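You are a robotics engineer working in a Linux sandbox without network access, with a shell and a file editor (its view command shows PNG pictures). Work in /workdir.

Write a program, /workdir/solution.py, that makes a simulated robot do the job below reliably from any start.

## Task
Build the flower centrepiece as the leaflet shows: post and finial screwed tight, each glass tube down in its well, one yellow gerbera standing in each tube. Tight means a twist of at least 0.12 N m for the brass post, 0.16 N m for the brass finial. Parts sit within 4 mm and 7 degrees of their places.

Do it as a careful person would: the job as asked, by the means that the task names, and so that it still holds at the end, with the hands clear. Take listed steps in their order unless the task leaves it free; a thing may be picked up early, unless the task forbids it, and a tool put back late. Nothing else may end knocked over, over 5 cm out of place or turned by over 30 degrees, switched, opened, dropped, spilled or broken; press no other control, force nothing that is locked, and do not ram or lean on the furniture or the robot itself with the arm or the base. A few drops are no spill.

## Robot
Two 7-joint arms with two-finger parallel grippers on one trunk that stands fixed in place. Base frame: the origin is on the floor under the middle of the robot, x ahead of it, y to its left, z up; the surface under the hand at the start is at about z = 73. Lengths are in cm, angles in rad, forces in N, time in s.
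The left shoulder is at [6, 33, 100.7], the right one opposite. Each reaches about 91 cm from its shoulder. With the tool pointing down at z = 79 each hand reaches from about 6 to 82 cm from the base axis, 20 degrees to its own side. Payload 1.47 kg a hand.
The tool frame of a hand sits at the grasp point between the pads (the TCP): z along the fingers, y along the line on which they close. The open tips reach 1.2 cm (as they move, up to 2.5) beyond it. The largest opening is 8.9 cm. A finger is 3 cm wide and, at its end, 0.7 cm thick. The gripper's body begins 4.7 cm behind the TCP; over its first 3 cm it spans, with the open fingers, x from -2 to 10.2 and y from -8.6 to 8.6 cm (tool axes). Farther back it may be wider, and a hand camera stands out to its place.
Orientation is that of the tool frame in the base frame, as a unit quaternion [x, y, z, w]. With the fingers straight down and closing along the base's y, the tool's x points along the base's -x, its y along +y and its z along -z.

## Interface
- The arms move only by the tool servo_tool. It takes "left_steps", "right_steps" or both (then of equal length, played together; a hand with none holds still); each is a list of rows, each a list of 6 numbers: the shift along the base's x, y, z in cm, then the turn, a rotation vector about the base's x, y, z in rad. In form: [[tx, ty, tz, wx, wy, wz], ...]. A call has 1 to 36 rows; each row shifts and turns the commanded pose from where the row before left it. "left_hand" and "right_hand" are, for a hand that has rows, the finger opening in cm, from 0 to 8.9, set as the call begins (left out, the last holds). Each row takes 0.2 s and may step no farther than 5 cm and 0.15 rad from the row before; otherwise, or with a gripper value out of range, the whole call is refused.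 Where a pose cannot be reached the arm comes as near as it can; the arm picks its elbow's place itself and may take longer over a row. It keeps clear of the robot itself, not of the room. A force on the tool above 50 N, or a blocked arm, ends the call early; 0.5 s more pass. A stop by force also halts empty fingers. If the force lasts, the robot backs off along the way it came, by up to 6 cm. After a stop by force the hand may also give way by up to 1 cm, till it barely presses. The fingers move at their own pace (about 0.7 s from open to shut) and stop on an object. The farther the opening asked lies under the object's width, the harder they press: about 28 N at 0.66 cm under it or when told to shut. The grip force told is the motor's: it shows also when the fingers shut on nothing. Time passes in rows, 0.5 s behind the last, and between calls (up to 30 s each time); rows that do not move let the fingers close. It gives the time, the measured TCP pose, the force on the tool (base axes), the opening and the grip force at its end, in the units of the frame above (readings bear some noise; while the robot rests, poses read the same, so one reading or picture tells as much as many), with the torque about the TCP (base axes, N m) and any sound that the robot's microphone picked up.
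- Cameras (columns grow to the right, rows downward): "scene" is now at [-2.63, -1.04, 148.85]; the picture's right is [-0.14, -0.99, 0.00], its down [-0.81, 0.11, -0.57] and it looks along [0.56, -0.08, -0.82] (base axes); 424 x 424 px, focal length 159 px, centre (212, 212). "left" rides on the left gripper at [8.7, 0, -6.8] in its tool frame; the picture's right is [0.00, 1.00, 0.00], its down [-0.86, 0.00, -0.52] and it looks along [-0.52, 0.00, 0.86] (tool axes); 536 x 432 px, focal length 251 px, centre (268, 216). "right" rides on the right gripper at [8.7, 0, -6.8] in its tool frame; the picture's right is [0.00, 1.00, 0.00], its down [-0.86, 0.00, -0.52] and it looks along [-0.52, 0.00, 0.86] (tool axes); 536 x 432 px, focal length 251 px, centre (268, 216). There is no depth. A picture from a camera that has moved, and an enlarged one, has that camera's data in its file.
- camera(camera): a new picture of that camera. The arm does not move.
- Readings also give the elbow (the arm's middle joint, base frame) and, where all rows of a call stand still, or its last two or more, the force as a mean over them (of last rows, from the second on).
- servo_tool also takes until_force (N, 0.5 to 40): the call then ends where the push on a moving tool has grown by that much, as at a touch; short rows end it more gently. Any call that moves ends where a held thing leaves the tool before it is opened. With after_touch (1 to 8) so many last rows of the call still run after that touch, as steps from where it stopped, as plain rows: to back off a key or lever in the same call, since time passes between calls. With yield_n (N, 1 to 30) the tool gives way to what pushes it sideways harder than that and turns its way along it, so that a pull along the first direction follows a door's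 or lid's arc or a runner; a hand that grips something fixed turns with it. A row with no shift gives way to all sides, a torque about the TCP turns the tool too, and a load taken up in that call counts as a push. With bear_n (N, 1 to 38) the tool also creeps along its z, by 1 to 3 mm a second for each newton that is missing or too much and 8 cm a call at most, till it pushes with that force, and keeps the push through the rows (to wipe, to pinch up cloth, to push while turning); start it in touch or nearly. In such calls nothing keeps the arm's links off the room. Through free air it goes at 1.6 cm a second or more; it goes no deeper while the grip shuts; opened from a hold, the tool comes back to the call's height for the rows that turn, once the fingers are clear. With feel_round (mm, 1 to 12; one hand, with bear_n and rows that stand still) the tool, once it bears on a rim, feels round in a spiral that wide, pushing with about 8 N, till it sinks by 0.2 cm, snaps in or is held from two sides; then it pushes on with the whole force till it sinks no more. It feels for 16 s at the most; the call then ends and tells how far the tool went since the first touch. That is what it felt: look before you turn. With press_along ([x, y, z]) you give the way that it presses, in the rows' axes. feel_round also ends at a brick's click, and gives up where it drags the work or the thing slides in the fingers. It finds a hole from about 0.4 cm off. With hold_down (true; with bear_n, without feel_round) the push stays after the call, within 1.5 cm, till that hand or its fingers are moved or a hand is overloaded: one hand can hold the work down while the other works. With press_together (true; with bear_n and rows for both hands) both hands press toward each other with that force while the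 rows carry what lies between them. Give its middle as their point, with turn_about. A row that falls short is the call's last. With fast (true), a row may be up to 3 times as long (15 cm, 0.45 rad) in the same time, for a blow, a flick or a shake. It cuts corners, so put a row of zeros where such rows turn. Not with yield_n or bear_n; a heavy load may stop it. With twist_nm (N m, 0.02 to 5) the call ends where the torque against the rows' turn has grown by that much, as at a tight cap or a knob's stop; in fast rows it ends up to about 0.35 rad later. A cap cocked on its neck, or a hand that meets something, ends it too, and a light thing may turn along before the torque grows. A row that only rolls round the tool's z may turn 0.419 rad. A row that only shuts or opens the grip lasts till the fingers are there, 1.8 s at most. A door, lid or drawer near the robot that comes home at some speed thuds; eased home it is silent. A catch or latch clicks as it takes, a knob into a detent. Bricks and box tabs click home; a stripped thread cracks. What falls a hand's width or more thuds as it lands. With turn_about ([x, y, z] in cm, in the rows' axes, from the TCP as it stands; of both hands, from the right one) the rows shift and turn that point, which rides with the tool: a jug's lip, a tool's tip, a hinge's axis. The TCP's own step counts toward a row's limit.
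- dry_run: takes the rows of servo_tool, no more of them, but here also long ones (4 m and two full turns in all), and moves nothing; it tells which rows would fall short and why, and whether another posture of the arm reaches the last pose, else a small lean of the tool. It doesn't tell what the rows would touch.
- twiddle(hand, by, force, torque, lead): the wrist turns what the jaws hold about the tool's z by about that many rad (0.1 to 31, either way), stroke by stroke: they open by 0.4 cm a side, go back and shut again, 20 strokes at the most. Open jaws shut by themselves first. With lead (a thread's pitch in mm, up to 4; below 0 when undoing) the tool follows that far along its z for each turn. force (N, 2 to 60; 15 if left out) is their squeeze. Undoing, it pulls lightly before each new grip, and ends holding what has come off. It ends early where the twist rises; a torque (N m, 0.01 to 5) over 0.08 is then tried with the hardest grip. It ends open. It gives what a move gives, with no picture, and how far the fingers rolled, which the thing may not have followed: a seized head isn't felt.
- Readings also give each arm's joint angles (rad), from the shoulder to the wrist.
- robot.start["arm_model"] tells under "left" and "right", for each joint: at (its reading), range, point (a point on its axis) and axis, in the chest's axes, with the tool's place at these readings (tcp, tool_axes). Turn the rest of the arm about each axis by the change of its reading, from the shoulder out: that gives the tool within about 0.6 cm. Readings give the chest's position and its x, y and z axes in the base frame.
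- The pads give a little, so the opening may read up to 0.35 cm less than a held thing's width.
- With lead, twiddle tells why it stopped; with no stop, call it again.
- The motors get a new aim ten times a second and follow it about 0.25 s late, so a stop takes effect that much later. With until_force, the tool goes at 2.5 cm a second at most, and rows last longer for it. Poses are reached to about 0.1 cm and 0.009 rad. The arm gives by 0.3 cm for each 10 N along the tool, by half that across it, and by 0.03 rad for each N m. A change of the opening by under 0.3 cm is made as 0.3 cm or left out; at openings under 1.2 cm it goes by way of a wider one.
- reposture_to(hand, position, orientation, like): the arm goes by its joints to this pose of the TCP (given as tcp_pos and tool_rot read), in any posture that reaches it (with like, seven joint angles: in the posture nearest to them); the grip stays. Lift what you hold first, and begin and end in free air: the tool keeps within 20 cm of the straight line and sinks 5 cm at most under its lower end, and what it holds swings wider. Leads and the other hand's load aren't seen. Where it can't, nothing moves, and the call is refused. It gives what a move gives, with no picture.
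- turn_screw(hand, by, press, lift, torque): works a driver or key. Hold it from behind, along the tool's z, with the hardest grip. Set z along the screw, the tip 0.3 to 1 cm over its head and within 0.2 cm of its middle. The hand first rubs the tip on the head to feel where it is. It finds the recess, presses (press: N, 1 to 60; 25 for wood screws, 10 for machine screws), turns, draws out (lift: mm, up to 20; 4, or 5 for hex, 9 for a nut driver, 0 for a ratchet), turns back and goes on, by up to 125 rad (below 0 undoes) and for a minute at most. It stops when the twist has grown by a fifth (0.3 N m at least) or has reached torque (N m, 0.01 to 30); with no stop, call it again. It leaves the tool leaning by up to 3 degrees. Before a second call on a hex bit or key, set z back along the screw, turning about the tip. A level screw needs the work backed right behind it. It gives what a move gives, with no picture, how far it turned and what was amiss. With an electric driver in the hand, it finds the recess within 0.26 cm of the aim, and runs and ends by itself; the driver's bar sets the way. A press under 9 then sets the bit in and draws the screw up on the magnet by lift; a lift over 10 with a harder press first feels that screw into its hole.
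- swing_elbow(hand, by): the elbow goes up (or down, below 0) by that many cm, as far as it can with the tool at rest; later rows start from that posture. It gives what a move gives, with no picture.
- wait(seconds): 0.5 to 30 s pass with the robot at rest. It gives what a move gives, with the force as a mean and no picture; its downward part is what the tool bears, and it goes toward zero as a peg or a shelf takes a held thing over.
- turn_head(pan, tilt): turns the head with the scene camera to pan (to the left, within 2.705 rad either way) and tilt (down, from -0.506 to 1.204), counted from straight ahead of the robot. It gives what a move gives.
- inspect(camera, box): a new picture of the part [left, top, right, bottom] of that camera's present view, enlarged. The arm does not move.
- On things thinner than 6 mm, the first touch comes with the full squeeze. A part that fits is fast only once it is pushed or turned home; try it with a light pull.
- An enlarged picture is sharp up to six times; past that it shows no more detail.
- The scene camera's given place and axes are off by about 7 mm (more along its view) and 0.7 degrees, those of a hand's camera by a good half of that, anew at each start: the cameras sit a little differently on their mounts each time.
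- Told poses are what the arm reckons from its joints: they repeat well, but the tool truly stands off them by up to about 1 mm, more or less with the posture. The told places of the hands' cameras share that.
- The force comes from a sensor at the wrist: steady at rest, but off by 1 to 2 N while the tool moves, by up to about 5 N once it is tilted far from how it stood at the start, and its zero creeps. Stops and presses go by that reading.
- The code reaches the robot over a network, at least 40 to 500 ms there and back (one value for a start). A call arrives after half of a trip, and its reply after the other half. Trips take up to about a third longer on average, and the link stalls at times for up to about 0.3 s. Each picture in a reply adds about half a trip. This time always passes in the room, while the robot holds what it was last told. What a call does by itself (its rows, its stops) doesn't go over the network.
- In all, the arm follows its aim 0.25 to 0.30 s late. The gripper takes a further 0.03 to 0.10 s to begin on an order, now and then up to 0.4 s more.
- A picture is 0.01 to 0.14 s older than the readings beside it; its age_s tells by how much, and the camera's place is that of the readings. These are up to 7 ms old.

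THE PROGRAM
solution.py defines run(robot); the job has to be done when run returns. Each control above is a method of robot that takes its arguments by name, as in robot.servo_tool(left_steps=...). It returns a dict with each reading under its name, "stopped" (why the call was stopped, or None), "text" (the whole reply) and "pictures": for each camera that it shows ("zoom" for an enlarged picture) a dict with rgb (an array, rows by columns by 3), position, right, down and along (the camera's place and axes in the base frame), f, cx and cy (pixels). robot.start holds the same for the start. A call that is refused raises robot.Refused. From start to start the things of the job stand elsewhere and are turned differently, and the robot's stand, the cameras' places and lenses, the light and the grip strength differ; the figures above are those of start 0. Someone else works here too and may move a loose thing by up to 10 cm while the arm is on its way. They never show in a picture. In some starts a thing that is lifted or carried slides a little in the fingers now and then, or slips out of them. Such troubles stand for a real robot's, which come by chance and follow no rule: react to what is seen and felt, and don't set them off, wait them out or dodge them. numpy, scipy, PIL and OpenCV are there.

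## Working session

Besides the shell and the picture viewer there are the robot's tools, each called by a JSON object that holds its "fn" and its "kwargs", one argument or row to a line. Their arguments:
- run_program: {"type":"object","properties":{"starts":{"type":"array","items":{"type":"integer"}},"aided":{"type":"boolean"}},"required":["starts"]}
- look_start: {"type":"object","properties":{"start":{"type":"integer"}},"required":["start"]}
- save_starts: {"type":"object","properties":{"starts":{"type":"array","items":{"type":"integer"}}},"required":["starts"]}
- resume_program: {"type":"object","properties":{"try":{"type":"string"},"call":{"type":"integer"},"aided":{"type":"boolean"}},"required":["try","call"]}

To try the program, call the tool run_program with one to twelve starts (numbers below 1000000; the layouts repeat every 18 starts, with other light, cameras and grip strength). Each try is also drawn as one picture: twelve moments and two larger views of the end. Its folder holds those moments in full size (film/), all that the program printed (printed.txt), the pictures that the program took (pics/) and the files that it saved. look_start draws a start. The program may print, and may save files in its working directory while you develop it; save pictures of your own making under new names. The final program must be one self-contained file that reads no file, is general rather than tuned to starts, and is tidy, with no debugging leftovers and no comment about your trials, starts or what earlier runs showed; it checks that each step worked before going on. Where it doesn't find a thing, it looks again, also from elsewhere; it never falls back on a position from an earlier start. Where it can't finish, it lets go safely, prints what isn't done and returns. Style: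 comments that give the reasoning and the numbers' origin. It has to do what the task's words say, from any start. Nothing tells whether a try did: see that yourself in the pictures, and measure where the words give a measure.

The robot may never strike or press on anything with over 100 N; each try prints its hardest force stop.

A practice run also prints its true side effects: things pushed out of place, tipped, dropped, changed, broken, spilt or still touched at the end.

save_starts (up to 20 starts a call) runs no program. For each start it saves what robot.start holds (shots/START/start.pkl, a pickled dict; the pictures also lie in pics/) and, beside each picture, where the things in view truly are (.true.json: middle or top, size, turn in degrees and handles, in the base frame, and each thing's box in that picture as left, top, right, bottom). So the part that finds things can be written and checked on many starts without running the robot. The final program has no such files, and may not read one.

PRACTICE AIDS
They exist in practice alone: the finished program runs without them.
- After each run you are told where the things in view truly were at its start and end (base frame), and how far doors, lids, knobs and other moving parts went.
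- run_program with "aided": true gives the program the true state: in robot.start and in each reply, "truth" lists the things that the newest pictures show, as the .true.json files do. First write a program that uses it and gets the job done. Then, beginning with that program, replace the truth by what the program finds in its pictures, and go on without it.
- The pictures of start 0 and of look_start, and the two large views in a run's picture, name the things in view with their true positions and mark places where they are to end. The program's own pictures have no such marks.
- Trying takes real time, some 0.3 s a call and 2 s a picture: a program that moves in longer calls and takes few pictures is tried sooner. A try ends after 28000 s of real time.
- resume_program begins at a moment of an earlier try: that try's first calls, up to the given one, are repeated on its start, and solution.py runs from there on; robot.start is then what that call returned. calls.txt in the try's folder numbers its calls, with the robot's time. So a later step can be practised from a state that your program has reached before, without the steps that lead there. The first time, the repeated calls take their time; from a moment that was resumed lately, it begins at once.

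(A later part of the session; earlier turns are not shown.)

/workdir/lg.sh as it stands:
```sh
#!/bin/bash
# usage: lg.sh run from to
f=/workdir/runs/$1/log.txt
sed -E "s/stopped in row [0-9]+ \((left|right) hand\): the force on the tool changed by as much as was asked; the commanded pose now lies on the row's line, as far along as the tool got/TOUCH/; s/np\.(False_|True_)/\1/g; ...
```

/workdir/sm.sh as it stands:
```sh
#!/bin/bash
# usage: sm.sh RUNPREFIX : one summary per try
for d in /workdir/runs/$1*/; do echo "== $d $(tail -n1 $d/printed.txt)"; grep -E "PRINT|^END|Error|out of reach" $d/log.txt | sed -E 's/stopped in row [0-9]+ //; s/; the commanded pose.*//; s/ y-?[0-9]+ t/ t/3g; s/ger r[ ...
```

{"fn": "run_program", "kwargs": {
  "starts": [44,46,47,48,49,50,51,52,53,54,55,56],
  "aided": true
}}

```text
start 44: the program ran to its end; ended at 1904 s after 980 calls; force stops 0; side effects: none; picture: runs/035_start44/film.png
truly, at the start (base frame, cm): marble foot middle [58.4, -15.7, 74.5], turned -1.0 degrees; five-ring tube holder middle [66.8, -46.0, 73.8], turned 172.0 degrees; glass flower tube middle [35.6, -52.0, 78.0], turned -133.0 degrees; glass flower tube middle [37.3, -41.7, 78.0], turned -35.0 degrees; glass flower tube middle [51.1, -43.2, 78.0], turned -9.0 degrees; glass flower tube middle [70.9, -11.6, 78.0], turned -166.0 degrees; glass flower tube middle [41.6, -19.8, 78.0], turned -53.0 degrees; yellow silk gerbera middle [43.1, 1.7, 75.9], turned -67.0 degrees; yellow silk gerbera middle [47.8, 8.3, 75.9], turned 113.0 degrees; yellow silk gerbera middle [54.0, 3.1, 75.9], turned -67.0 degrees; yellow silk gerbera middle [58.7, 9.6, 75.9], turned 113.0 degrees; yellow silk gerbera middle [64.9, 4.4, 75.9], turned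 -67.0 degrees; brass post middle [33.7, -36.8, 74.1], turned 176.0 degrees; brass finial middle [42.9, -45.2, 74.4], turned 174.0 degrees; wooden flower rest middle [53.7, 6.0, 74.6], turned -83.0 degrees; wooden tube stand middle [54.0, -32.8, 73.8], turned -90.0 degrees
truly, at the end (base frame, cm): marble foot middle [58.3, -15.8, 74.5], turned -2.0 degrees; five-ring tube holder middle [57.9, -15.6, 81.1], turned 142.0 degrees; glass flower tube middle [64.4, -16.1, 79.0], turned -133.0 degrees; glass flower tube middle [60.0, -21.7, 79.0], turned -65.0 degrees; glass flower tube middle [53.3, -19.3, 79.0], turned -9.0 degrees; glass flower tube middle [60.4, -10.3, 79.0], turned -136.0 degrees; glass flower tube middle [53.5, -12.2, 79.0], turned -53.0 degrees; yellow silk gerbera middle [53.1, -19.8, 82.6], turned -40.0 degrees; yellow silk gerbera middle [53.5, -11.6, 82.6], turned -35.0 degrees; yellow silk gerbera middle [60.1, -22.1, 82.5], turned -35.0 degrees; yellow silk gerbera middle [60.4, -9.7, 82.6], turned -30.0 degrees; yellow silk gerbera middle [64.9, -15.9, 82.6], turned -55.0 degrees; brass finial middle [58.3, -15.8, 83.3], turned 81.0 degrees; crank knob middle [42.5, 32.0, 74.7], turned -90.0 degrees; spinner crank middle [42.5, 41.9, 74.4], turned -90.0 degrees; brake button middle [41.5, 51.0, 74.2], turned -90.0 degrees
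Setback: the right hand did not get to its goal (it fell short).
The centrepiece is built.
calls 978 pictures 134 time 1902 cpu 119

start 46: the program ran to its end; ended at 1047 s after 682 calls; force stops 1, the hardest at 66 N; side effects: none; picture: runs/035_start46/film.png
truly, at the start (base frame, cm): marble foot middle [47.5, -19.1, 74.5], turned -8.0 degrees; five-ring tube holder middle [56.1, -56.9, 73.8], turned -76.0 degrees; glass flower tube middle [60.8, -25.2, 78.0], turned 72.0 degrees; glass flower tube middle [45.5, -39.0, 78.0], turned -131.0 degrees; glass flower tube middle [64.9, -19.4, 78.0], turned 166.0 degrees; glass flower tube middle [32.4, -53.2, 78.0], turned 170.0 degrees; glass flower tube middle [36.1, -24.8, 74.3], turned 179.0 degrees; yellow silk gerbera middle [43.7, 3.9, 75.9], turned -63.0 degrees; yellow silk gerbera middle [47.8, 10.8, 75.9], turned 117.0 degrees; yellow silk gerbera middle [54.4, 6.1, 75.9], turned -63.0 degrees; yellow silk gerbera middle [58.6, 13.0, 75.9], turned 117.0 degrees; yellow silk gerbera middle [65.2, 8.3, 75.9], turned -63.0 degrees; brass post middle [37.9, -43.8, 74.1], turned 106.0 degrees; brass finial middle [32.4, -46.3, 74.4], turned -172.0 degrees; wooden tube stand middle [49.0, -32.8, 73.8], turned -90.0 degrees; wooden flower rest middle [53.8, 9.0, 74.6], turned -78.0 degrees
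truly, at the end (base frame, cm): marble foot middle [47.5, -19.1, 74.5], turned -8.0 degrees; five-ring tube holder middle [47.6, -19.7, 81.1], turned -79.0 degrees; glass flower tube middle [60.8, -25.2, 78.0], turned 72.0 degrees; glass flower tube middle [45.5, -39.0, 78.0], turned -131.0 degrees; glass flower tube middle [64.9, -19.4, 78.0], turned 166.0 degrees; glass flower tube middle [32.4, -53.2, 78.0], turned 170.0 degrees; glass flower tube middle [36.2, -24.6, 74.3], turned 180.0 degrees; yellow silk gerbera middle [43.7, 3.9, 75.9], turned -63.0 degrees; yellow silk gerbera middle [47.8, 10.8, 75.9], turned 117.0 degrees; yellow silk gerbera middle [54.4, 6.1, 75.9], turned -63.0 degrees; yellow silk gerbera middle [58.6, 13.0, 75.9], turned 117.0 degrees; yellow silk gerbera middle [65.2, 8.3, 75.9], turned -63.0 degrees; brass post middle [47.5, -19.1, 78.9], turned -1.0 degrees; brass finial middle [39.2, -36.0, 74.5], turned -111.0 degrees; crank knob middle [37.5, 32.0, 74.7], turned -90.0 degrees; spinner crank middle [37.5, 41.9, 74.4], turned -90.0 degrees
Setback: the finial is not where it was.
Setback: the finial slipped out of the fingers.
Setback: the right hand did not get to its goal (it fell short).
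Setback: the right hand did not get to its goal (it fell short).
Not done: finial on the post, finial tight, tube 1, tube 2, tube 3, tube 4, tube 5, flower 1, flower 2, flower 3, flower 4, flower 5, last look.
calls 680 pictures 136 time 1046 cpu 229

start 47: the program ran to its end; ended at 1223 s after 736 calls; force stops 0; side effects: none; picture: runs/035_start47/film.png
truly, at the start (base frame, cm): marble foot middle [58.5, -13.7, 74.5], turned 2.0 degrees; five-ring tube holder middle [76.5, -49.7, 73.8], turned -120.0 degrees; glass flower tube middle [76.4, -6.1, 78.0], turned 24.0 degrees; glass flower tube middle [63.7, -34.4, 78.0], turned -64.0 degrees; glass flower tube middle [44.0, -7.9, 78.0], turned -145.0 degrees; glass flower tube middle [58.1, -34.9, 78.0], turned 120.0 degrees; glass flower tube middle [70.6, -17.2, 78.0], turned 20.0 degrees; yellow silk gerbera middle [49.1, 10.8, 75.9], turned -80.0 degrees; yellow silk gerbera middle [55.2, 16.2, 75.9], turned 100.0 degrees; yellow silk gerbera middle [60.1, 9.8, 75.9], turned -80.0 degrees; yellow silk gerbera middle [66.1, 15.1, 75.9], turned 100.0 degrees; yellow silk gerbera middle [71.0, 8.7, 75.9], turned -80.0 degrees; brass post middle [46.1, -36.5, 74.1], turned -68.0 degrees; brass finial middle [42.8, -45.4, 74.4], turned -36.0 degrees; wooden flower rest middle [60.4, 12.7, 74.6], turned -96.0 degrees; crank knob middle [47.5, 37.0, 74.7], turned -90.0 degrees
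truly, at the end (base frame, cm): marble foot middle [58.5, -13.7, 74.5], turned 2.0 degrees; five-ring tube holder middle [58.0, -14.0, 81.1], turned -142.0 degrees; glass flower tube middle [53.5, -10.3, 79.0], turned 24.0 degrees; glass flower tube middle [60.6, -19.3, 79.0], turned -94.0 degrees; glass flower tube middle [60.1, -8.0, 79.0], turned -115.0 degrees; glass flower tube middle [53.7, -17.3, 79.0], turned 121.0 degrees; glass flower tube middle [64.5, -13.5, 79.0], turned 20.0 degrees; yellow silk gerbera middle [53.5, -17.9, 82.6], turned -41.0 degrees; yellow silk gerbera middle [52.9, -10.6, 82.6], turned -35.0 degrees; yellow silk gerbera middle [60.7, -19.8, 82.6], turned -30.0 degrees; yellow silk gerbera middle [60.3, -7.4, 82.6], turned -30.0 degrees; yellow silk gerbera middle [64.9, -13.1, 82.6], turned -62.0 degrees; brass post middle [58.5, -13.7, 78.9], turned -129.0 degrees; brass finial middle [58.5, -13.7, 83.3], turned -66.0 degrees; crank knob middle [47.5, 37.0, 74.7], turned -90.0 degrees; spinner crank middle [47.5, 46.9, 74.4], turned -90.0 degrees
The centrepiece is built.
calls 734 pictures 98 time 1223 cpu 56

start 48: the program ran to its end; ended at 1162 s after 719 calls; force stops 0; side effects: none; picture: runs/035_start48/film.png
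truly, at the start (base frame, cm): marble foot middle [61.6, -17.4, 74.5], turned -94.0 degrees; five-ring tube holder middle [66.9, -48.9, 73.8], turned -118.0 degrees; glass flower tube middle [40.9, -11.0, 78.0], turned -55.0 degrees; glass flower tube middle [48.4, -19.3, 78.0], turned -168.0 degrees; glass flower tube middle [41.7, -21.2, 78.0], turned -75.0 degrees; glass flower tube middle [45.4, -48.7, 78.0], turned -45.0 degrees; glass flower tube middle [40.6, -15.9, 78.0], turned -60.0 degrees; yellow silk gerbera middle [42.2, 1.3, 75.9], turned -63.0 degrees; yellow silk gerbera middle [46.4, 8.2, 75.9], turned 117.0 degrees; yellow silk gerbera middle [53.0, 3.5, 75.9], turned -63.0 degrees; yellow silk gerbera middle [57.2, 10.5, 75.9], turned 117.0 degrees; yellow silk gerbera middle [63.8, 5.8, 75.9], turned -63.0 degrees; brass post middle [44.4, -41.0, 74.1], turned -159.0 degrees; brass finial middle [33.2, -33.4, 74.4], turned -36.0 degrees; wooden flower rest middle [52.4, 6.4, 74.6], turned -78.0 degrees; wooden tube stand middle [54.0, -32.8, 73.8], turned -90.0 degrees
truly, at the end (base frame, cm): marble foot middle [61.5, -17.5, 74.5], turned -94.0 degrees; five-ring tube holder middle [61.5, -18.0, 81.1], turned -94.0 degrees; glass flower tube middle [61.1, -23.5, 79.0], turned -54.0 degrees; glass flower tube middle [65.4, -12.8, 79.0], turned -153.0 degrees; glass flower tube middle [58.3, -12.4, 79.0], turned -45.0 degrees; glass flower tube middle [67.1, -19.7, 79.0], turned -45.0 degrees; glass flower tube middle [55.7, -18.8, 79.0], turned -119.0 degrees; yellow silk gerbera middle [65.6, -12.3, 82.6], turned -40.0 degrees; yellow silk gerbera middle [58.3, -11.8, 82.6], turned -35.0 degrees; yellow silk gerbera middle [67.6, -19.5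, 82.5], turned -61.0 degrees; yellow silk gerbera middle [55.2, -19.0, 82.5], turned -39.0 degrees; yellow silk gerbera middle [61.1, -24.0, 82.5], turned -70.0 degrees; brass finial middle [61.5, -17.5, 83.3], turned -72.0 degrees; crank knob middle [42.5, 32.0, 74.7], turned -90.0 degrees; spinner crank middle [42.5, 41.9, 74.4], turned -90.0 degrees; brake button middle [41.5, 51.0, 74.2], turned -90.0 degrees
The centrepiece is built.
calls 717 pictures 98 time 1161 cpu 60

start 49: the program ran to its end; ended at 1367 s after 713 calls; force stops 0; side effects: none; picture: runs/035_start49/film.png
truly, at the start (base frame, cm): marble foot middle [45.5, -19.5, 74.5], turned 3.0 degrees; five-ring tube holder middle [51.5, -45.7, 73.8], turned -1.0 degrees; glass flower tube middle [32.1, -16.8, 78.0], turned 76.0 degrees; glass flower tube middle [29.3, -7.3, 78.0], turned 18.0 degrees; glass flower tube middle [29.3, -38.7, 78.0], turned 167.0 degrees; glass flower tube middle [38.4, -39.0, 78.0], turned -143.0 degrees; glass flower tube middle [63.5, -22.8, 78.0], turned 104.0 degrees; yellow silk gerbera middle [36.8, 6.7, 75.9], turned -70.0 degrees; yellow silk gerbera middle [41.8, 13.0, 75.9], turned 110.0 degrees; yellow silk gerbera middle [47.8, 7.5, 75.9], turned -70.0 degrees; yellow silk gerbera middle [52.8, 13.8, 75.9], turned 110.0 degrees; yellow silk gerbera middle [58.7, 8.3, 75.9], turned -70.0 degrees; brass post middle [38.4, -44.7, 74.1], turned 2.0 degrees; wooden flower rest middle [47.5, 10.5, 74.6], turned -86.0 degrees; wooden tube stand middle [44.0, -32.8, 73.8], turned -90.0 degrees; centrepiece leaflet middle [78.3, -19.5, 86.3], turned -92.0 degrees
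truly, at the end (base frame, cm): marble foot middle [45.3, -19.6, 74.5], turned 3.0 degrees; five-ring tube holder middle [45.6, -20.1, 81.1], turned -69.0 degrees; glass flower tube middle [51.3, -19.2, 79.0], turned 76.0 degrees; glass flower tube middle [40.3, -16.3, 79.0], turned 18.0 degrees; glass flower tube middle [47.5, -25.2, 79.0], turned 137.0 degrees; glass flower tube middle [40.6, -23.3, 79.0], turned -143.0 degrees; glass flower tube middle [46.9, -13.8, 79.0], turned 133.0 degrees; yellow silk gerbera middle [51.9, -19.0, 82.6], turned -35.0 degrees; yellow silk gerbera middle [46.9, -13.2, 82.6], turned -40.0 degrees; yellow silk gerbera middle [47.5, -25.8, 82.6], turned -29.0 degrees; yellow silk gerbera middle [39.7, -16.6, 82.6], turned -40.0 degrees; yellow silk gerbera middle [40.3, -23.8, 82.6], turned -34.0 degrees; brass finial middle [45.3, -19.6, 83.3], turned -16.0 degrees; crank knob middle [32.5, 32.0, 74.7], turned -90.0 degrees; spinner crank middle [32.5, 41.9, 74.4], turned -90.0 degrees; spinner lid middle [50.5, 37.2, 74.9], turned -90.0 degrees
The centrepiece is built.
calls 711 pictures 98 time 1366 cpu 56

start 50: the program ran to its end; ended at 1471 s after 772 calls; force stops 0; side effects: none; picture: runs/035_start50/film.png
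truly, at the start (base frame, cm): marble foot middle [51.2, -7.3, 74.5], turned 11.0 degrees; five-ring tube holder middle [65.4, -46.5, 73.8], turned -177.0 degrees; glass flower tube middle [49.4, -39.4, 78.0], turned 89.0 degrees; glass flower tube middle [58.7, -31.9, 78.0], turned -163.0 degrees; glass flower tube middle [41.6, -41.9, 78.0], turned 22.0 degrees; glass flower tube middle [70.1, -13.7, 78.0], turned 180.0 degrees; glass flower tube middle [72.5, -8.4, 78.0], turned -9.0 degrees; yellow silk gerbera middle [45.4, 13.6, 75.9], turned -63.0 degrees; yellow silk gerbera middle [49.6, 20.5, 75.9], turned 117.0 degrees; yellow silk gerbera middle [56.2, 15.8, 75.9], turned -63.0 degrees; yellow silk gerbera middle [60.4, 22.7, 75.9], turned 117.0 degrees; yellow silk gerbera middle [67.0, 18.0, 75.9], turned -63.0 degrees; brass post middle [36.4, -32.0, 74.1], turned 162.0 degrees; brass finial middle [44.2, -32.9, 74.4], turned -163.0 degrees; wooden tube stand middle [54.0, -22.8, 73.8], turned -90.0 degrees; wooden flower rest middle [55.6, 18.7, 74.6], turned -79.0 degrees
truly, at the end (base frame, cm): marble foot middle [51.2, -7.4, 74.5], turned 10.0 degrees; five-ring tube holder middle [50.8, -7.2, 81.1], turned 153.0 degrees; glass flower tube middle [47.1, -11.7, 79.0], turned 88.0 degrees; glass flower tube middle [45.8, -4.7, 79.0], turned -164.0 degrees; glass flower tube middle [54.1, -12.8, 79.0], turned 6.0 degrees; glass flower tube middle [57.2, -6.4, 79.0], turned 149.0 degrees; glass flower tube middle [52.1, -1.5, 79.0], turned -24.0 degrees; yellow silk gerbera middle [53.9, -13.3, 82.6], turned 1.0 degrees; yellow silk gerbera middle [52.6, -1.2, 82.6], turned -45.0 degrees; yellow silk gerbera middle [57.7, -6.6, 82.6], turned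 -61.0 degrees; yellow silk gerbera middle [45.6, -4.2, 82.6], turned -26.0 degrees; yellow silk gerbera middle [46.5, -11.6, 82.6], turned -51.0 degrees; brass post middle [51.2, -7.4, 78.9], turned -68.0 degrees; brass finial middle [51.2, -7.4, 83.3], turned 87.0 degrees; crank knob middle [42.5, 42.0, 74.7], turned -90.0 degrees; spinner crank middle [42.5, 51.9, 74.4], turned -90.0 degrees
The centrepiece is built.
calls 770 pictures 101 time 1469 cpu 67

start 51: the program ran to its end; ended at 1259 s after 755 calls; force stops 0; side effects: none; picture: runs/035_start51/film.png
truly, at the start (base frame, cm): marble foot middle [43.1, -21.2, 74.5], turned 1.0 degrees; five-ring tube holder middle [53.0, -60.4, 73.8], turned 175.0 degrees; glass flower tube middle [59.0, -23.1, 78.0], turned -60.0 degrees; glass flower tube middle [32.3, -54.1, 78.0], turned -66.0 degrees; glass flower tube middle [67.2, -30.0, 78.0], turned -135.0 degrees; glass flower tube middle [61.7, -10.6, 78.0], turned 92.0 degrees; glass flower tube middle [68.6, -42.3, 78.0], turned 114.0 degrees; yellow silk gerbera middle [36.7, -1.0, 75.9], turned -57.0 degrees; yellow silk gerbera middle [40.2, 6.3, 75.9], turned 123.0 degrees; yellow silk gerbera middle [47.2, 2.3, 75.9], turned -57.0 degrees; yellow silk gerbera middle [50.7, 9.6, 75.9], turned 123.0 degrees; yellow silk gerbera middle [57.7, 5.5, 75.9], turned -57.0 degrees; brass post middle [56.8, -44.5, 74.1], turned 180.0 degrees; brass finial middle [40.0, -59.2, 74.4], turned -82.0 degrees; wooden flower rest middle [46.3, 5.1, 74.6], turned -73.0 degrees; wooden tube stand middle [49.0, -37.8, 73.8], turned -90.0 degrees
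truly, at the end (base frame, cm): marble foot middle [43.0, -21.2, 74.5], turned 1.0 degrees; five-ring tube holder middle [42.6, -20.9, 81.1], turned 145.0 degrees; glass flower tube middle [49.0, -21.0, 79.0], turned -60.0 degrees; glass flower tube middle [45.0, -26.8, 79.0], turned -96.0 degrees; glass flower tube middle [38.1, -17.7, 79.0], turned -134.0 degrees; glass flower tube middle [44.7, -15.5, 79.0], turned 121.0 degrees; glass flower tube middle [38.2, -24.7, 79.0], turned 114.0 degrees; yellow silk gerbera middle [44.8, -27.4, 82.6], turned -34.0 degrees; yellow silk gerbera middle [45.0, -14.9, 82.6], turned -41.0 degrees; yellow silk gerbera middle [49.6, -21.0, 82.6], turned -45.0 degrees; yellow silk gerbera middle [37.6, -17.9, 82.6], turned -39.0 degrees; yellow silk gerbera middle [37.8, -25.1, 82.6], turned -34.0 degrees; brass finial middle [43.0, -21.2, 83.3], turned -117.0 degrees; spinner crank middle [37.5, 36.9, 74.4], turned -90.0 degrees; brake button middle [36.5, 46.0, 74.2], turned -90.0 degrees; crank knob middle [37.5, 27.0, 74.7], turned -90.0 degrees
The centrepiece is built.
calls 753 pictures 100 time 1258 cpu 53

start 52: the program ran to its end; ended at 1440 s after 751 calls; force stops 0; side effects: none; picture: runs/035_start52/film.png
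truly, at the start (base frame, cm): marble foot middle [52.0, -13.7, 74.5], turned -9.0 degrees; five-ring tube holder middle [59.6, -41.3, 73.8], turned -7.0 degrees; glass flower tube middle [34.5, -2.9, 78.0], turned 128.0 degrees; glass flower tube middle [67.2, -7.1, 78.0], turned -9.0 degrees; glass flower tube middle [36.6, -41.8, 78.0], turned -24.0 degrees; glass flower tube middle [66.5, -17.5, 78.0], turned 24.0 degrees; glass flower tube middle [66.0, -26.9, 78.0], turned 38.0 degrees; yellow silk gerbera middle [43.2, 10.1, 75.9], turned -74.0 degrees; yellow silk gerbera middle [48.7, 16.1, 75.9], turned 106.0 degrees; yellow silk gerbera middle [54.2, 10.1, 75.9], turned -74.0 degrees; yellow silk gerbera middle [59.7, 16.1, 75.9], turned 106.0 degrees; yellow silk gerbera middle [65.2, 10.1, 75.9], turned -74.0 degrees; brass post middle [43.7, -46.8, 74.1], turned -37.0 degrees; brass finial middle [33.8, -13.5, 74.4], turned 47.0 degrees; wooden flower rest middle [54.2, 13.1, 74.6], turned -90.0 degrees; wooden tube stand middle [49.0, -27.8, 73.8], turned -90.0 degrees
truly, at the end (base frame, cm): marble foot middle [52.0, -13.7, 74.5], turned -9.0 degrees; five-ring tube holder middle [52.6, -13.8, 81.1], turned -9.0 degrees; glass flower tube middle [52.9, -19.7, 79.0], turned 127.0 degrees; glass flower tube middle [47.8, -9.5, 79.0], turned -9.0 degrees; glass flower tube middle [57.9, -14.8, 79.0], turned -23.0 degrees; glass flower tube middle [54.7, -8.4, 79.0], turned 38.0 degrees; glass flower tube middle [46.6, -16.5, 79.0], turned 39.0 degrees; yellow silk gerbera middle [52.9, -20.3, 82.6], turned -40.0 degrees; yellow silk gerbera middle [46.3, -16.9, 82.6], turned -40.0 degrees; yellow silk gerbera middle [58.4, -14.4, 82.6], turned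 -51.0 degrees; yellow silk gerbera middle [47.7, -9.0, 82.6], turned -35.0 degrees; yellow silk gerbera middle [55.2, -8.1, 82.6], turned -81.0 degrees; brass post middle [52.0, -13.7, 78.9], turned 179.0 degrees; brass finial middle [52.0, -13.7, 83.3], turned 12.0 degrees; crank knob middle [37.5, 37.0, 74.7], turned -90.0 degrees; spinner crank middle [37.5, 46.9, 74.4], turned -90.0 degrees
The centrepiece is built.
calls 749 pictures 98 time 1439 cpu 57

start 53: the program ran to its end; ended at 1334 s after 812 calls; force stops 0; side effects: none; picture: runs/035_start53/film.png
truly, at the start (base frame, cm): marble foot middle [60.1, -14.0, 74.5], turned 10.0 degrees; five-ring tube holder middle [60.0, -44.4, 73.8], turned 133.0 degrees; glass flower tube middle [45.6, -14.8, 78.0], turned 134.0 degrees; glass flower tube middle [44.1, -7.7, 78.0], turned 134.0 degrees; glass flower tube middle [42.8, -38.1, 78.0], turned 67.0 degrees; glass flower tube middle [74.0, -5.6, 78.0], turned 86.0 degrees; glass flower tube middle [74.2, -37.7, 78.0], turned 137.0 degrees; yellow silk gerbera middle [43.9, 9.9, 75.9], turned -72.0 degrees; yellow silk gerbera middle [49.1, 16.1, 75.9], turned 108.0 degrees; yellow silk gerbera middle [54.9, 10.4, 75.9], turned -72.0 degrees; yellow silk gerbera middle [60.1, 16.6, 75.9], turned 108.0 degrees; yellow silk gerbera middle [65.9, 11.0, 75.9], turned -72.0 degrees; brass post middle [41.1, -20.2, 74.1], turned -170.0 degrees; brass finial middle [40.4, -30.2, 74.4], turned 134.0 degrees; wooden flower rest middle [54.7, 13.4, 74.6], turned -87.0 degrees; wooden tube stand middle [59.0, -27.8, 73.8], turned -90.0 degrees
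truly, at the end (base frame, cm): marble foot middle [60.1, -14.2, 74.5], turned 9.0 degrees; five-ring tube holder middle [59.6, -14.0, 81.1], turned 153.0 degrees; glass flower tube middle [66.1, -13.2, 79.0], turned 134.0 degrees; glass flower tube middle [54.8, -11.5, 79.0], turned 134.0 degrees; glass flower tube middle [62.8, -19.6, 79.0], turned 53.0 degrees; glass flower tube middle [61.1, -8.2, 79.0], turned 70.0 degrees; glass flower tube middle [55.8, -18.5, 79.0], turned 137.0 degrees; yellow silk gerbera middle [55.4, -18.9, 82.6], turned -40.0 degrees; yellow silk gerbera middle [54.4, -11.8, 82.6], turned -35.0 degrees; yellow silk gerbera middle [63.0, -20.1, 82.6], turned -25.0 degrees; yellow silk gerbera middle [61.1, -7.7, 82.6], turned -30.0 degrees; yellow silk gerbera middle [66.7, -13.1, 82.6], turned -96.0 degrees; brass finial middle [60.1, -14.2, 83.3], turned 116.0 degrees; crank knob middle [47.5, 37.0, 74.7], turned -90.0 degrees; spinner crank middle [47.5, 46.9, 74.4], turned -90.0 degrees; brake button middle [46.5, 56.0, 74.2], turned -90.0 degrees
Setback: the post is not where it was.
The centrepiece is built.
calls 810 pictures 123 time 1333 cpu 75

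start 54: the program ran to its end; ended at 1425 s after 860 calls; force stops 1, the hardest at 84 N; side effects: none; picture: runs/035_start54/film.png
truly, at the start (base frame, cm): marble foot middle [49.5, -6.4, 74.5], turned 6.0 degrees; five-ring tube holder middle [61.9, -39.1, 73.8], turned -151.0 degrees; glass flower tube middle [42.0, -30.4, 78.0], turned -15.0 degrees; glass flower tube middle [36.4, -14.8, 78.0], turned -39.0 degrees; glass flower tube middle [33.1, -2.3, 78.0], turned 4.0 degrees; glass flower tube middle [33.2, -28.6, 78.0], turned -178.0 degrees; glass flower tube middle [62.5, -8.7, 78.0], turned 22.0 degrees; yellow silk gerbera middle [42.8, 19.8, 75.9], turned -86.0 degrees; yellow silk gerbera middle [49.4, 24.5, 75.9], turned 94.0 degrees; yellow silk gerbera middle [53.6, 17.5, 75.9], turned -86.0 degrees; yellow silk gerbera middle [60.1, 22.3, 75.9], turned 94.0 degrees; yellow silk gerbera middle [64.3, 15.3, 75.9], turned -86.0 degrees; brass post middle [41.1, -38.1, 74.1], turned -136.0 degrees; brass finial middle [32.7, -39.3, 74.4], turned 166.0 degrees; wooden tube stand middle [49.0, -22.8, 73.8], turned -90.0 degrees; wooden flower rest middle [54.2, 20.5, 74.6], turned -102.0 degrees
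truly, at the end (base frame, cm): marble foot middle [49.7, -6.5, 74.5], turned 6.0 degrees; five-ring tube holder middle [49.2, -7.0, 81.1], turned -137.0 degrees; glass flower tube middle [45.2, -10.6, 79.0], turned -17.0 degrees; glass flower tube middle [50.8, -0.7, 79.0], turned -40.0 degrees; glass flower tube middle [44.5, -3.6, 79.0], turned 1.0 degrees; glass flower tube middle [52.2, -12.0, 79.0], turned 145.0 degrees; glass flower tube middle [55.6, -5.9, 79.0], turned 27.0 degrees; yellow silk gerbera middle [45.2, -11.1, 82.5], turned -24.0 degrees; yellow silk gerbera middle [44.8, -3.9, 82.5], turned -5.0 degrees; yellow silk gerbera middle [52.0, -12.4, 82.5], turned -44.0 degrees; yellow silk gerbera middle [50.3, -0.6, 82.6], turned 28.0 degrees; yellow silk gerbera middle [55.3, -6.3, 82.5], turned -64.0 degrees; brass post middle [49.7, -6.5, 78.9], turned 108.0 degrees; brass finial middle [49.7, -6.5, 83.3], turned 134.0 degrees; crank knob middle [37.5, 42.0, 74.7], turned -90.0 degrees; spinner crank middle [37.5, 51.9, 74.4], turned -90.0 degrees
Setback: the post slipped out of the fingers.
The centrepiece is built.
calls 858 pictures 125 time 1424 cpu 66

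start 55: the program ran to its end; ended at 1984 s after 1062 calls; force stops 0; side effects: none; picture: runs/035_start55/film.png
truly, at the start (base frame, cm): marble foot middle [46.1, -7.5, 74.5], turned -19.0 degrees; five-ring tube holder middle [57.1, -43.8, 73.8], turned -171.0 degrees; glass flower tube middle [68.0, -23.3, 74.3], turned -80.0 degrees; glass flower tube middle [32.8, 7.7, 78.0], turned -150.0 degrees; glass flower tube middle [59.7, -9.2, 78.0], turned 178.0 degrees; glass flower tube middle [35.2, -34.3, 78.0], turned -126.0 degrees; glass flower tube middle [68.4, -10.7, 78.0], turned -103.0 degrees; yellow silk gerbera middle [45.5, 14.0, 75.9], turned -69.0 degrees; yellow silk gerbera middle [50.4, 20.4, 75.9], turned 111.0 degrees; yellow silk gerbera middle [56.5, 15.0, 75.9], turned -69.0 degrees; yellow silk gerbera middle [61.4, 21.5, 75.9], turned 111.0 degrees; yellow silk gerbera middle [67.4, 16.1, 75.9], turned -69.0 degrees; brass post middle [34.6, -39.0, 74.1], turned 175.0 degrees; brass finial middle [44.9, -34.4, 74.4], turned 103.0 degrees; wooden tube stand middle [48.1, -24.1, 73.8], turned -86.0 degrees; wooden flower rest middle [56.2, 18.0, 74.6], turned -85.0 degrees
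truly, at the end (base frame, cm): marble foot middle [45.9, -7.6, 74.5], turned -19.0 degrees; five-ring tube holder middle [45.3, -7.7, 81.1], turned -163.0 degrees; glass flower tube middle [68.0, -23.3, 74.3], turned -80.0 degrees; glass flower tube middle [42.5, -2.7, 79.0], turned -165.0 degrees; glass flower tube middle [49.5, -2.8, 79.0], turned -167.0 degrees; glass flower tube middle [45.9, -13.6, 79.0], turned -126.0 degrees; glass flower tube middle [40.1, -9.3, 79.0], turned -104.0 degrees; yellow silk gerbera middle [45.5, 14.0, 75.9], turned -69.0 degrees; yellow silk gerbera middle [50.4, 20.4, 75.9], turned 111.0 degrees; yellow silk gerbera middle [56.5, 15.0, 75.9], turned -69.0 degrees; yellow silk gerbera middle [61.4, 21.5, 75.9], turned 111.0 degrees; yellow silk gerbera middle [67.4, 16.1, 75.9], turned -69.0 degrees; brass post middle [45.9, -7.6, 78.9], turned -33.0 degrees; brass finial middle [45.9, -7.6, 83.3], turned 68.0 degrees; crank knob middle [37.5, 42.0, 74.7], turned -90.0 degrees; spinner crank middle [37.5, 51.9, 74.4], turned -90.0 degrees
Setback: the right hand did not get to its goal (it fell short).
Setback: no loose tube is to be seen.
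Setback: no loose tube is to be seen.
Setback: no loose tube is to be seen.
Setback: no loose tube is to be seen.
Not done: tube 5, flower 1, flower 2, flower 3, flower 4, flower 5, last look.
calls 1060 pictures 188 time 1983 cpu 162

start 56: the program ran to its end; ended at 1359 s after 790 calls; force stops 0; side effects: none; picture: runs/035_start56/film.png
truly, at the start (base frame, cm): marble foot middle [59.4, -22.2, 74.5], turned -2.0 degrees; five-ring tube holder middle [63.7, -51.6, 73.8], turned 2.0 degrees; glass flower tube middle [45.2, -21.0, 78.0], turned -86.0 degrees; glass flower tube middle [51.5, -50.4, 78.0], turned -110.0 degrees; glass flower tube middle [72.2, -39.7, 78.0], turned -71.0 degrees; glass flower tube middle [44.6, -54.2, 78.0], turned -44.0 degrees; glass flower tube middle [51.1, -56.4, 78.0], turned 137.0 degrees; yellow silk gerbera middle [44.4, -1.7, 75.9], turned -60.0 degrees; yellow silk gerbera middle [48.2, 5.4, 75.9], turned 120.0 degrees; yellow silk gerbera middle [55.1, 1.0, 75.9], turned -60.0 degrees; yellow silk gerbera middle [58.9, 8.2, 75.9], turned 120.0 degrees; yellow silk gerbera middle [65.7, 3.8, 75.9], turned -60.0 degrees; brass post middle [34.1, -37.1, 74.1], turned 137.0 degrees; brass finial middle [49.9, -44.3, 74.4], turned 60.0 degrees; wooden flower rest middle [54.3, 3.9, 74.6], turned -75.0 degrees; wooden tube stand middle [54.0, -37.8, 73.8], turned -90.0 degrees
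truly, at the end (base frame, cm): marble foot middle [59.4, -22.3, 74.5], turned -3.0 degrees; five-ring tube holder middle [60.1, -22.4, 81.1], turned -3.0 degrees; glass flower tube middle [61.6, -16.7, 79.0], turned -56.0 degrees; glass flower tube middle [54.4, -25.7, 79.0], turned -65.0 degrees; glass flower tube middle [54.7, -18.6, 79.0], turned -71.0 degrees; glass flower tube middle [65.5, -22.6, 79.0], turned -44.0 degrees; glass flower tube middle [61.1, -28.1, 79.0], turned 107.0 degrees; yellow silk gerbera middle [66.1, -22.4, 82.6], turned -40.0 degrees; yellow silk gerbera middle [61.8, -16.1, 82.6], turned -35.0 degrees; yellow silk gerbera middle [61.0, -28.7, 82.6], turned -34.0 degrees; yellow silk gerbera middle [54.2, -18.8, 82.6], turned -40.0 degrees; yellow silk gerbera middle [54.1, -26.2, 82.6], turned -40.0 degrees; brass finial middle [59.4, -22.3, 83.3], turned -46.0 degrees; brake button middle [41.5, 46.0, 74.2], turned -90.0 degrees; spinner crank middle [42.5, 36.9, 74.4], turned -90.0 degrees; crank knob middle [42.5, 27.0, 74.7], turned -90.0 degrees
The centrepiece is built.
calls 788 pictures 102 time 1358 cpu 59
```

```bash
cd /workdir; W=200 ./sm.sh 035; grep -c "dry run refuses" runs/035*/log.txt; W=220 ./lg.sh 035_start54 100 190
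```

```text
== /workdir/runs/035_start44/ calls 978 pictures 134 time 1902 cpu 119
   #103 servo_tool: left hand out of reach, approached as far as the arm can: row 4 (row 4: the arm is stretched; short by 2.9 cm and 0.0 rad)
   #109 servo_tool: left hand out of reach, approached as far as the arm can: row 5 (row 5: the arm is stretched; short by 1.9 cm and 0.0 rad)
   #150 servo_tool: left hand out of reach, approached as far as the arm can: row 3 (row 3: the arm is stretched; short by 3.6 cm and 0.0 rad)
   #225 servo_tool: right hand out of reach, approached as far as the arm can: row 2 (row 2: the arm would meet the robot's body; short by 0.4 cm and 0.0 rad)
#225 t433 v43 PRINT Setback: the right hand did not get to its goal (it fell short). 
#978 t1902 v134 PRINT The centrepiece is built. 
END fin r0.0 z83.3 y83 t0; pos r0.0 z78.9 y168 t0; hol r0.4 z81.1 t0; T T T T T foo r0.0 z74.5 t0; g4; g5; g8; g5; g5;
== /workdir/runs/035_start46/ calls 680 pictures 136 time 1046 cpu 229
#294 t470 v49 PRINT Setback: the finial is not where it was. 
#422 t654 v78 PRINT Setback: the finial slipped out of the fingers. 
#547 t851 v107 PRINT Setback: the right hand did not get to its goal (it fell short). 
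#674 t1039 v136 PRINT Setback: the right hand did not get to its goal (it fell short). 
#680 t1046 v136 PRINT Not done: finial on the post, finial tight, tube 1, tube 2, tube 3, tube 4, tube 5, flower 1, flower 2, flower 3, flower 4, flower 5, last look. 
END fin r18.8 z74.5 y-103 t176; pos r0.0 z78.9 y7 t0; hol r0.6 z81.1 t0; tub r14.6 z78.0 t0; tub r20.0 z78.0 t0; tub r17.4 z78.0 t0; tub r37.3 z78.0 t0; tub r12.6 z74.3 t90; foo r0.0 z74.5 t0; ger r23
== /workdir/runs/035_start47/ calls 734 pictures 98 time 1223 cpu 56
   #103 servo_tool: left hand out of reach, approached as far as the arm can: row 5 (row 5: the arm is stretched; short by 2.9 cm and 0.0 rad)
   #185 servo_tool: right hand out of reach, approached as far as the arm can: row 4 (row 4: joint 1, 6 at its end (1 is at the shoulder); short by 0.7 cm and 0.0 rad)
#734 t1223 v98 PRINT The centrepiece is built. 
END fin r0.0 z83.3 y-68 t0; pos r0.0 z78.9 y-131 t0; hol r0.6 z81.1 t0; T T T T T foo r0.0 z74.5 t0; g5; g4; g5; g4; g3;
== /workdir/runs/035_start48/ calls 717 pictures 98 time 1161 cpu 60
   #109 servo_tool: left hand out of reach, approached as far as the arm can: row 2 (row 2: the arm is stretched; short by 1.1 cm and 0.0 rad)
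#717 t1161 v98 PRINT The centrepiece is built. 
END fin r0.0 z83.3 y22 t0; pos r0.0 z78.9 y93 t0; hol r0.5 z81.1 t0; T T T T T foo r0.0 z74.5 t0; g4; g5; g6; g6; g8;
== /workdir/runs/035_start49/ calls 711 pictures 98 time 1366 cpu 56
#711 t1366 v98 PRINT The centrepiece is built. 
END fin r0.0 z83.3 y-19 t0; pos r0.0 z78.9 y-3 t0; hol r0.6 z81.1 t0; T T T T T foo r0.0 z74.5 t0; g5; g4; g4; g4; g4;
== /workdir/runs/035_start50/ calls 770 pictures 101 time 1469 cpu 67
   #109 servo_tool: left hand out of reach, approached as far as the arm can: row 1 (row 1: the arm is stretched; short by 2.8 cm and 0.0 rad)
#770 t1469 v101 PRINT The centrepiece is built. 
END fin r0.0 z83.3 y77 t0; pos r0.0 z78.9 y-78 t0; hol r0.4 z81.1 t0; T T T T T foo r0.0 z74.5 t0; g4; g5; g5; g5; g4;
== /workdir/runs/035_start51/ calls 753 pictures 100 time 1258 cpu 53
#753 t1258 v100 PRINT The centrepiece is built. 
END fin r0.0 z83.3 y-118 t0; pos r0.0 z78.9 y-82 t0; hol r0.5 z81.1 t0; T T T T T foo r0.0 z74.5 t0; g3; g4; g5; g4; g4;
== /workdir/runs/035_start52/ calls 749 pictures 98 time 1439 cpu 57
#749 t1439 v98 PRINT The centrepiece is built. 
END fin r0.0 z83.3 y21 t0; pos r0.0 z78.9 y-172 t0; hol r0.6 z81.1 t0; T T T T T foo r0.0 z74.5 t0; g4; g5; g4; g5; g3;
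== /workdir/runs/035_start53/ calls 810 pictures 123 time 1333 cpu 75
   #103 servo_tool: left hand out of reach, approached as far as the arm can: row 4 (row 4: the arm is stretched; short by 3.7 cm and 0.0 rad)
   #109 servo_tool: left hand out of reach, approached as far as the arm can: row 5 (row 5: the arm is stretched; short by 1.9 cm and 0.0 rad)
#141 t200 v35 PRINT Setback: the post is not where it was. 
#810 t1333 v123 PRINT The centrepiece is built. 
END fin r0.0 z83.3 y107 t0; pos r0.0 z78.9 y-19 t0; hol r0.5 z81.1 t0; T T T T T foo r0.0 z74.5 t0; g5; g5; g5; g5; g3;
== /workdir/runs/035_start54/ calls 858 pictures 125 time 1424 cpu 66
   #109 servo_tool: left hand out of reach, approached as far as the arm can: row 3 (row 3: joint 6 at its end (1 is at the shoulder); short by 2.1 cm and 0.0 rad)
#150 t219 v35 PRINT Setback: the post slipped out of the fingers. 
   #841 servo_tool: left hand out of reach, approached as far as the arm can: row 1 (row 1: the arm would meet the robot's body; short by 0.5 cm and 0.0 rad)
   #843 servo_tool: left hand out of reach, approached as far as the arm can: row 1 (row 1: the arm would meet the robot's body; short by 2.4 cm and 0.105 rad)
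#858 t1424 v125 PRINT The centrepiece is built. 
END fin r0.0 z83.3 y128 t0; pos r0.0 z78.9 y102 t0; hol r0.7 z81.1 t0; T T T T T foo r0.0 z74.5 t0; g9; g9; g8; g5; g8;
== /workdir/runs/035_start55/ calls 1060 pictures 188 time 1983 cpu 162
   #107 servo_tool: left hand out of reach, approached as far as the arm can: row 4 (row 4: joint 6 at its end (1 is at the shoulder); short by 2.2 cm and 0.0 rad)
   #139 servo_tool: right hand out of reach, approached as far as the arm can: row 3 (row 3: joint 4 at its end (1 is at the shoulder); short by 0.5 cm and 0.052 rad)
#139 t230 v34 PRINT Setback: the right hand did not get to its goal (it fell short). 
   #142 servo_tool: right hand out of reach, approached as far as the arm can: row 3 (row 3: the arm is stretched; short by 2.8 cm and 0.0 rad)
   #226 servo_tool: right hand out of reach, approached as far as the arm can: row 12 (row 12: the arm is stretched; short by 0.4 cm and 0.0 rad)
   #230 servo_tool: right hand out of reach, approached as far as the arm can: row 1 (row 1: the arm is stretched; short by 1.1 cm and 0.0 rad)
#717 t1395 v108 PRINT Setback: no loose tube is to be seen. 
#811 t1551 v132 PRINT Setback: no loose tube is to be seen. 
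   #888 servo_tool: right hand out of reach, approached as far as the arm can: row 12 (row 12: the arm is stretched; short by 0.5 cm and 0.0 rad)
   #892 servo_tool: right hand out of reach, approached as far as the arm can: row 1 (row 1: the arm is stretched; short by 1.2 cm and 0.0 rad)
#934 t1768 v160 PRINT Setback: no loose tube is to be seen. 
#1054 t1971 v188 PRINT Setback: no loose tube is to be seen. 
#1060 t1983 v188 PRINT Not done: tube 5, flower 1, flower 2, flower 3, flower 4, flower 5, last look. 
END fin r0.0 z83.3 y87 t0; pos r0.0 z78.9 y-14 t0; hol r0.6 z81.1 t0; tub r27.1 z74.3 t90; T T T T foo r0.0 z74.5 t0; ger r21.6 z75.9 t90; ger r28.4 z75.9 t90; ger r25.0 z75.9 t90; ger r33.0 z75.9 t90
== /workdir/runs/035_start56/ calls 788 pictures 102 time 1358 cpu 59
   #271 servo_tool: right hand out of reach, approached as far as the arm can: row 3 (row 3: joint 6 at its end (1 is at the shoulder); short by 2.2 cm and 0.0 rad)
#788 t1358 v102 PRINT The centrepiece is built. 
END fin r0.0 z83.3 y-43 t0; pos r0.0 z78.9 y85 t0; hol r0.7 z81.1 t0; T T T T T foo r0.0 z74.5 t0; g5; g4; g3; g5; g4;
runs/035_start44/log.txt:0
runs/035_start46/log.txt:0
runs/035_start47/log.txt:0
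runs/035_start48/log.txt:0
runs/035_start49/log.txt:0
runs/035_start50/log.txt:0
runs/035_start51/log.txt:0
runs/035_start52/log.txt:0
runs/035_start53/log.txt:0
runs/035_start54/log.txt:0
runs/035_start55/log.txt:0
runs/035_start56/log.txt:0
 #109 servo_tool: left hand out of reach, approached as far as the arm can: row 3 (row 3: joint 6 at its end (1 is at the shoulder); short by 2.1 cm and 0.0 rad)
#110 v28 calibrate left 8 [ 0.06 -0.01 -0. -0.27 0. -0.12 -0.01 -0.39 0. -0.01 -0.01] [0.88 0.8 0.77 0.94 0.95 0.91 0.97 0.8 ] 
#110 v28 holder [ 62.43 -38.81 72.9 ] [ 0. -0. 1.] 0.55 [0.94 0.7 0.93 0.9 0.91] 
#114 v29 confirm [ 36.45 -14.8 72.96] True 0.81 
#118 v30 confirm [ 42.03 -30.41 72.95] True 0.83 
#122 v31 confirm [33.09 -2.3 72.93] True 0.8 
#126 v32 confirm [ 33.24 -28.6 72.94] True 0.77 
#130 v33 confirm [62.53 -8.74 72.97] True 0.94 
#130 v33 survey [('flower', ([60.2, 22.3, 75.8]), False), ('flower', ([49.5, 24.6, 75.8]), False), ('flower', ([42.8, 19.6, 75.8]), False), ('flower', ([53.6, 17.4, 75.8]), False), ('flower', ([64.4, 15.1, 75.8]), False)
#130 v33 STEP post on the foot 
#135 v34 see post [ 44.02 -35.22 74.1 ] [-0.72 -0.69 0. ] [1. 0.83] TRUE [41.1, -38.1, 74.1] yaw -136.0 tilt 90 z [73.0, 75.2]
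#135 v34 grip post [ 3. 2.85 180. 45. 0. 4.2 0. ] 
#141 v35 see post [ 44.03 -35.24 74.1 ] [-0.72 -0.7 0. ] [1. 0.88] TRUE [41.1, -38.1, 74.1] yaw -136.0 tilt 90 z [73.0, 75.2]
#147 v35 gripped 2.21 [-0.06 0.03 0. ] [-0.2 0.3 0.2] 
 #150 servo_tool: heard: thud | stopped in row 16 (right hand): the held thing left the tool; the commanded pose is now the measured one
#150 v35 PRINT Setback: the post slipped out of the fingers. 
 #153 servo_tool: stopped in row 1 (right hand): the held thing left the tool; the commanded pose is now the measured one
```

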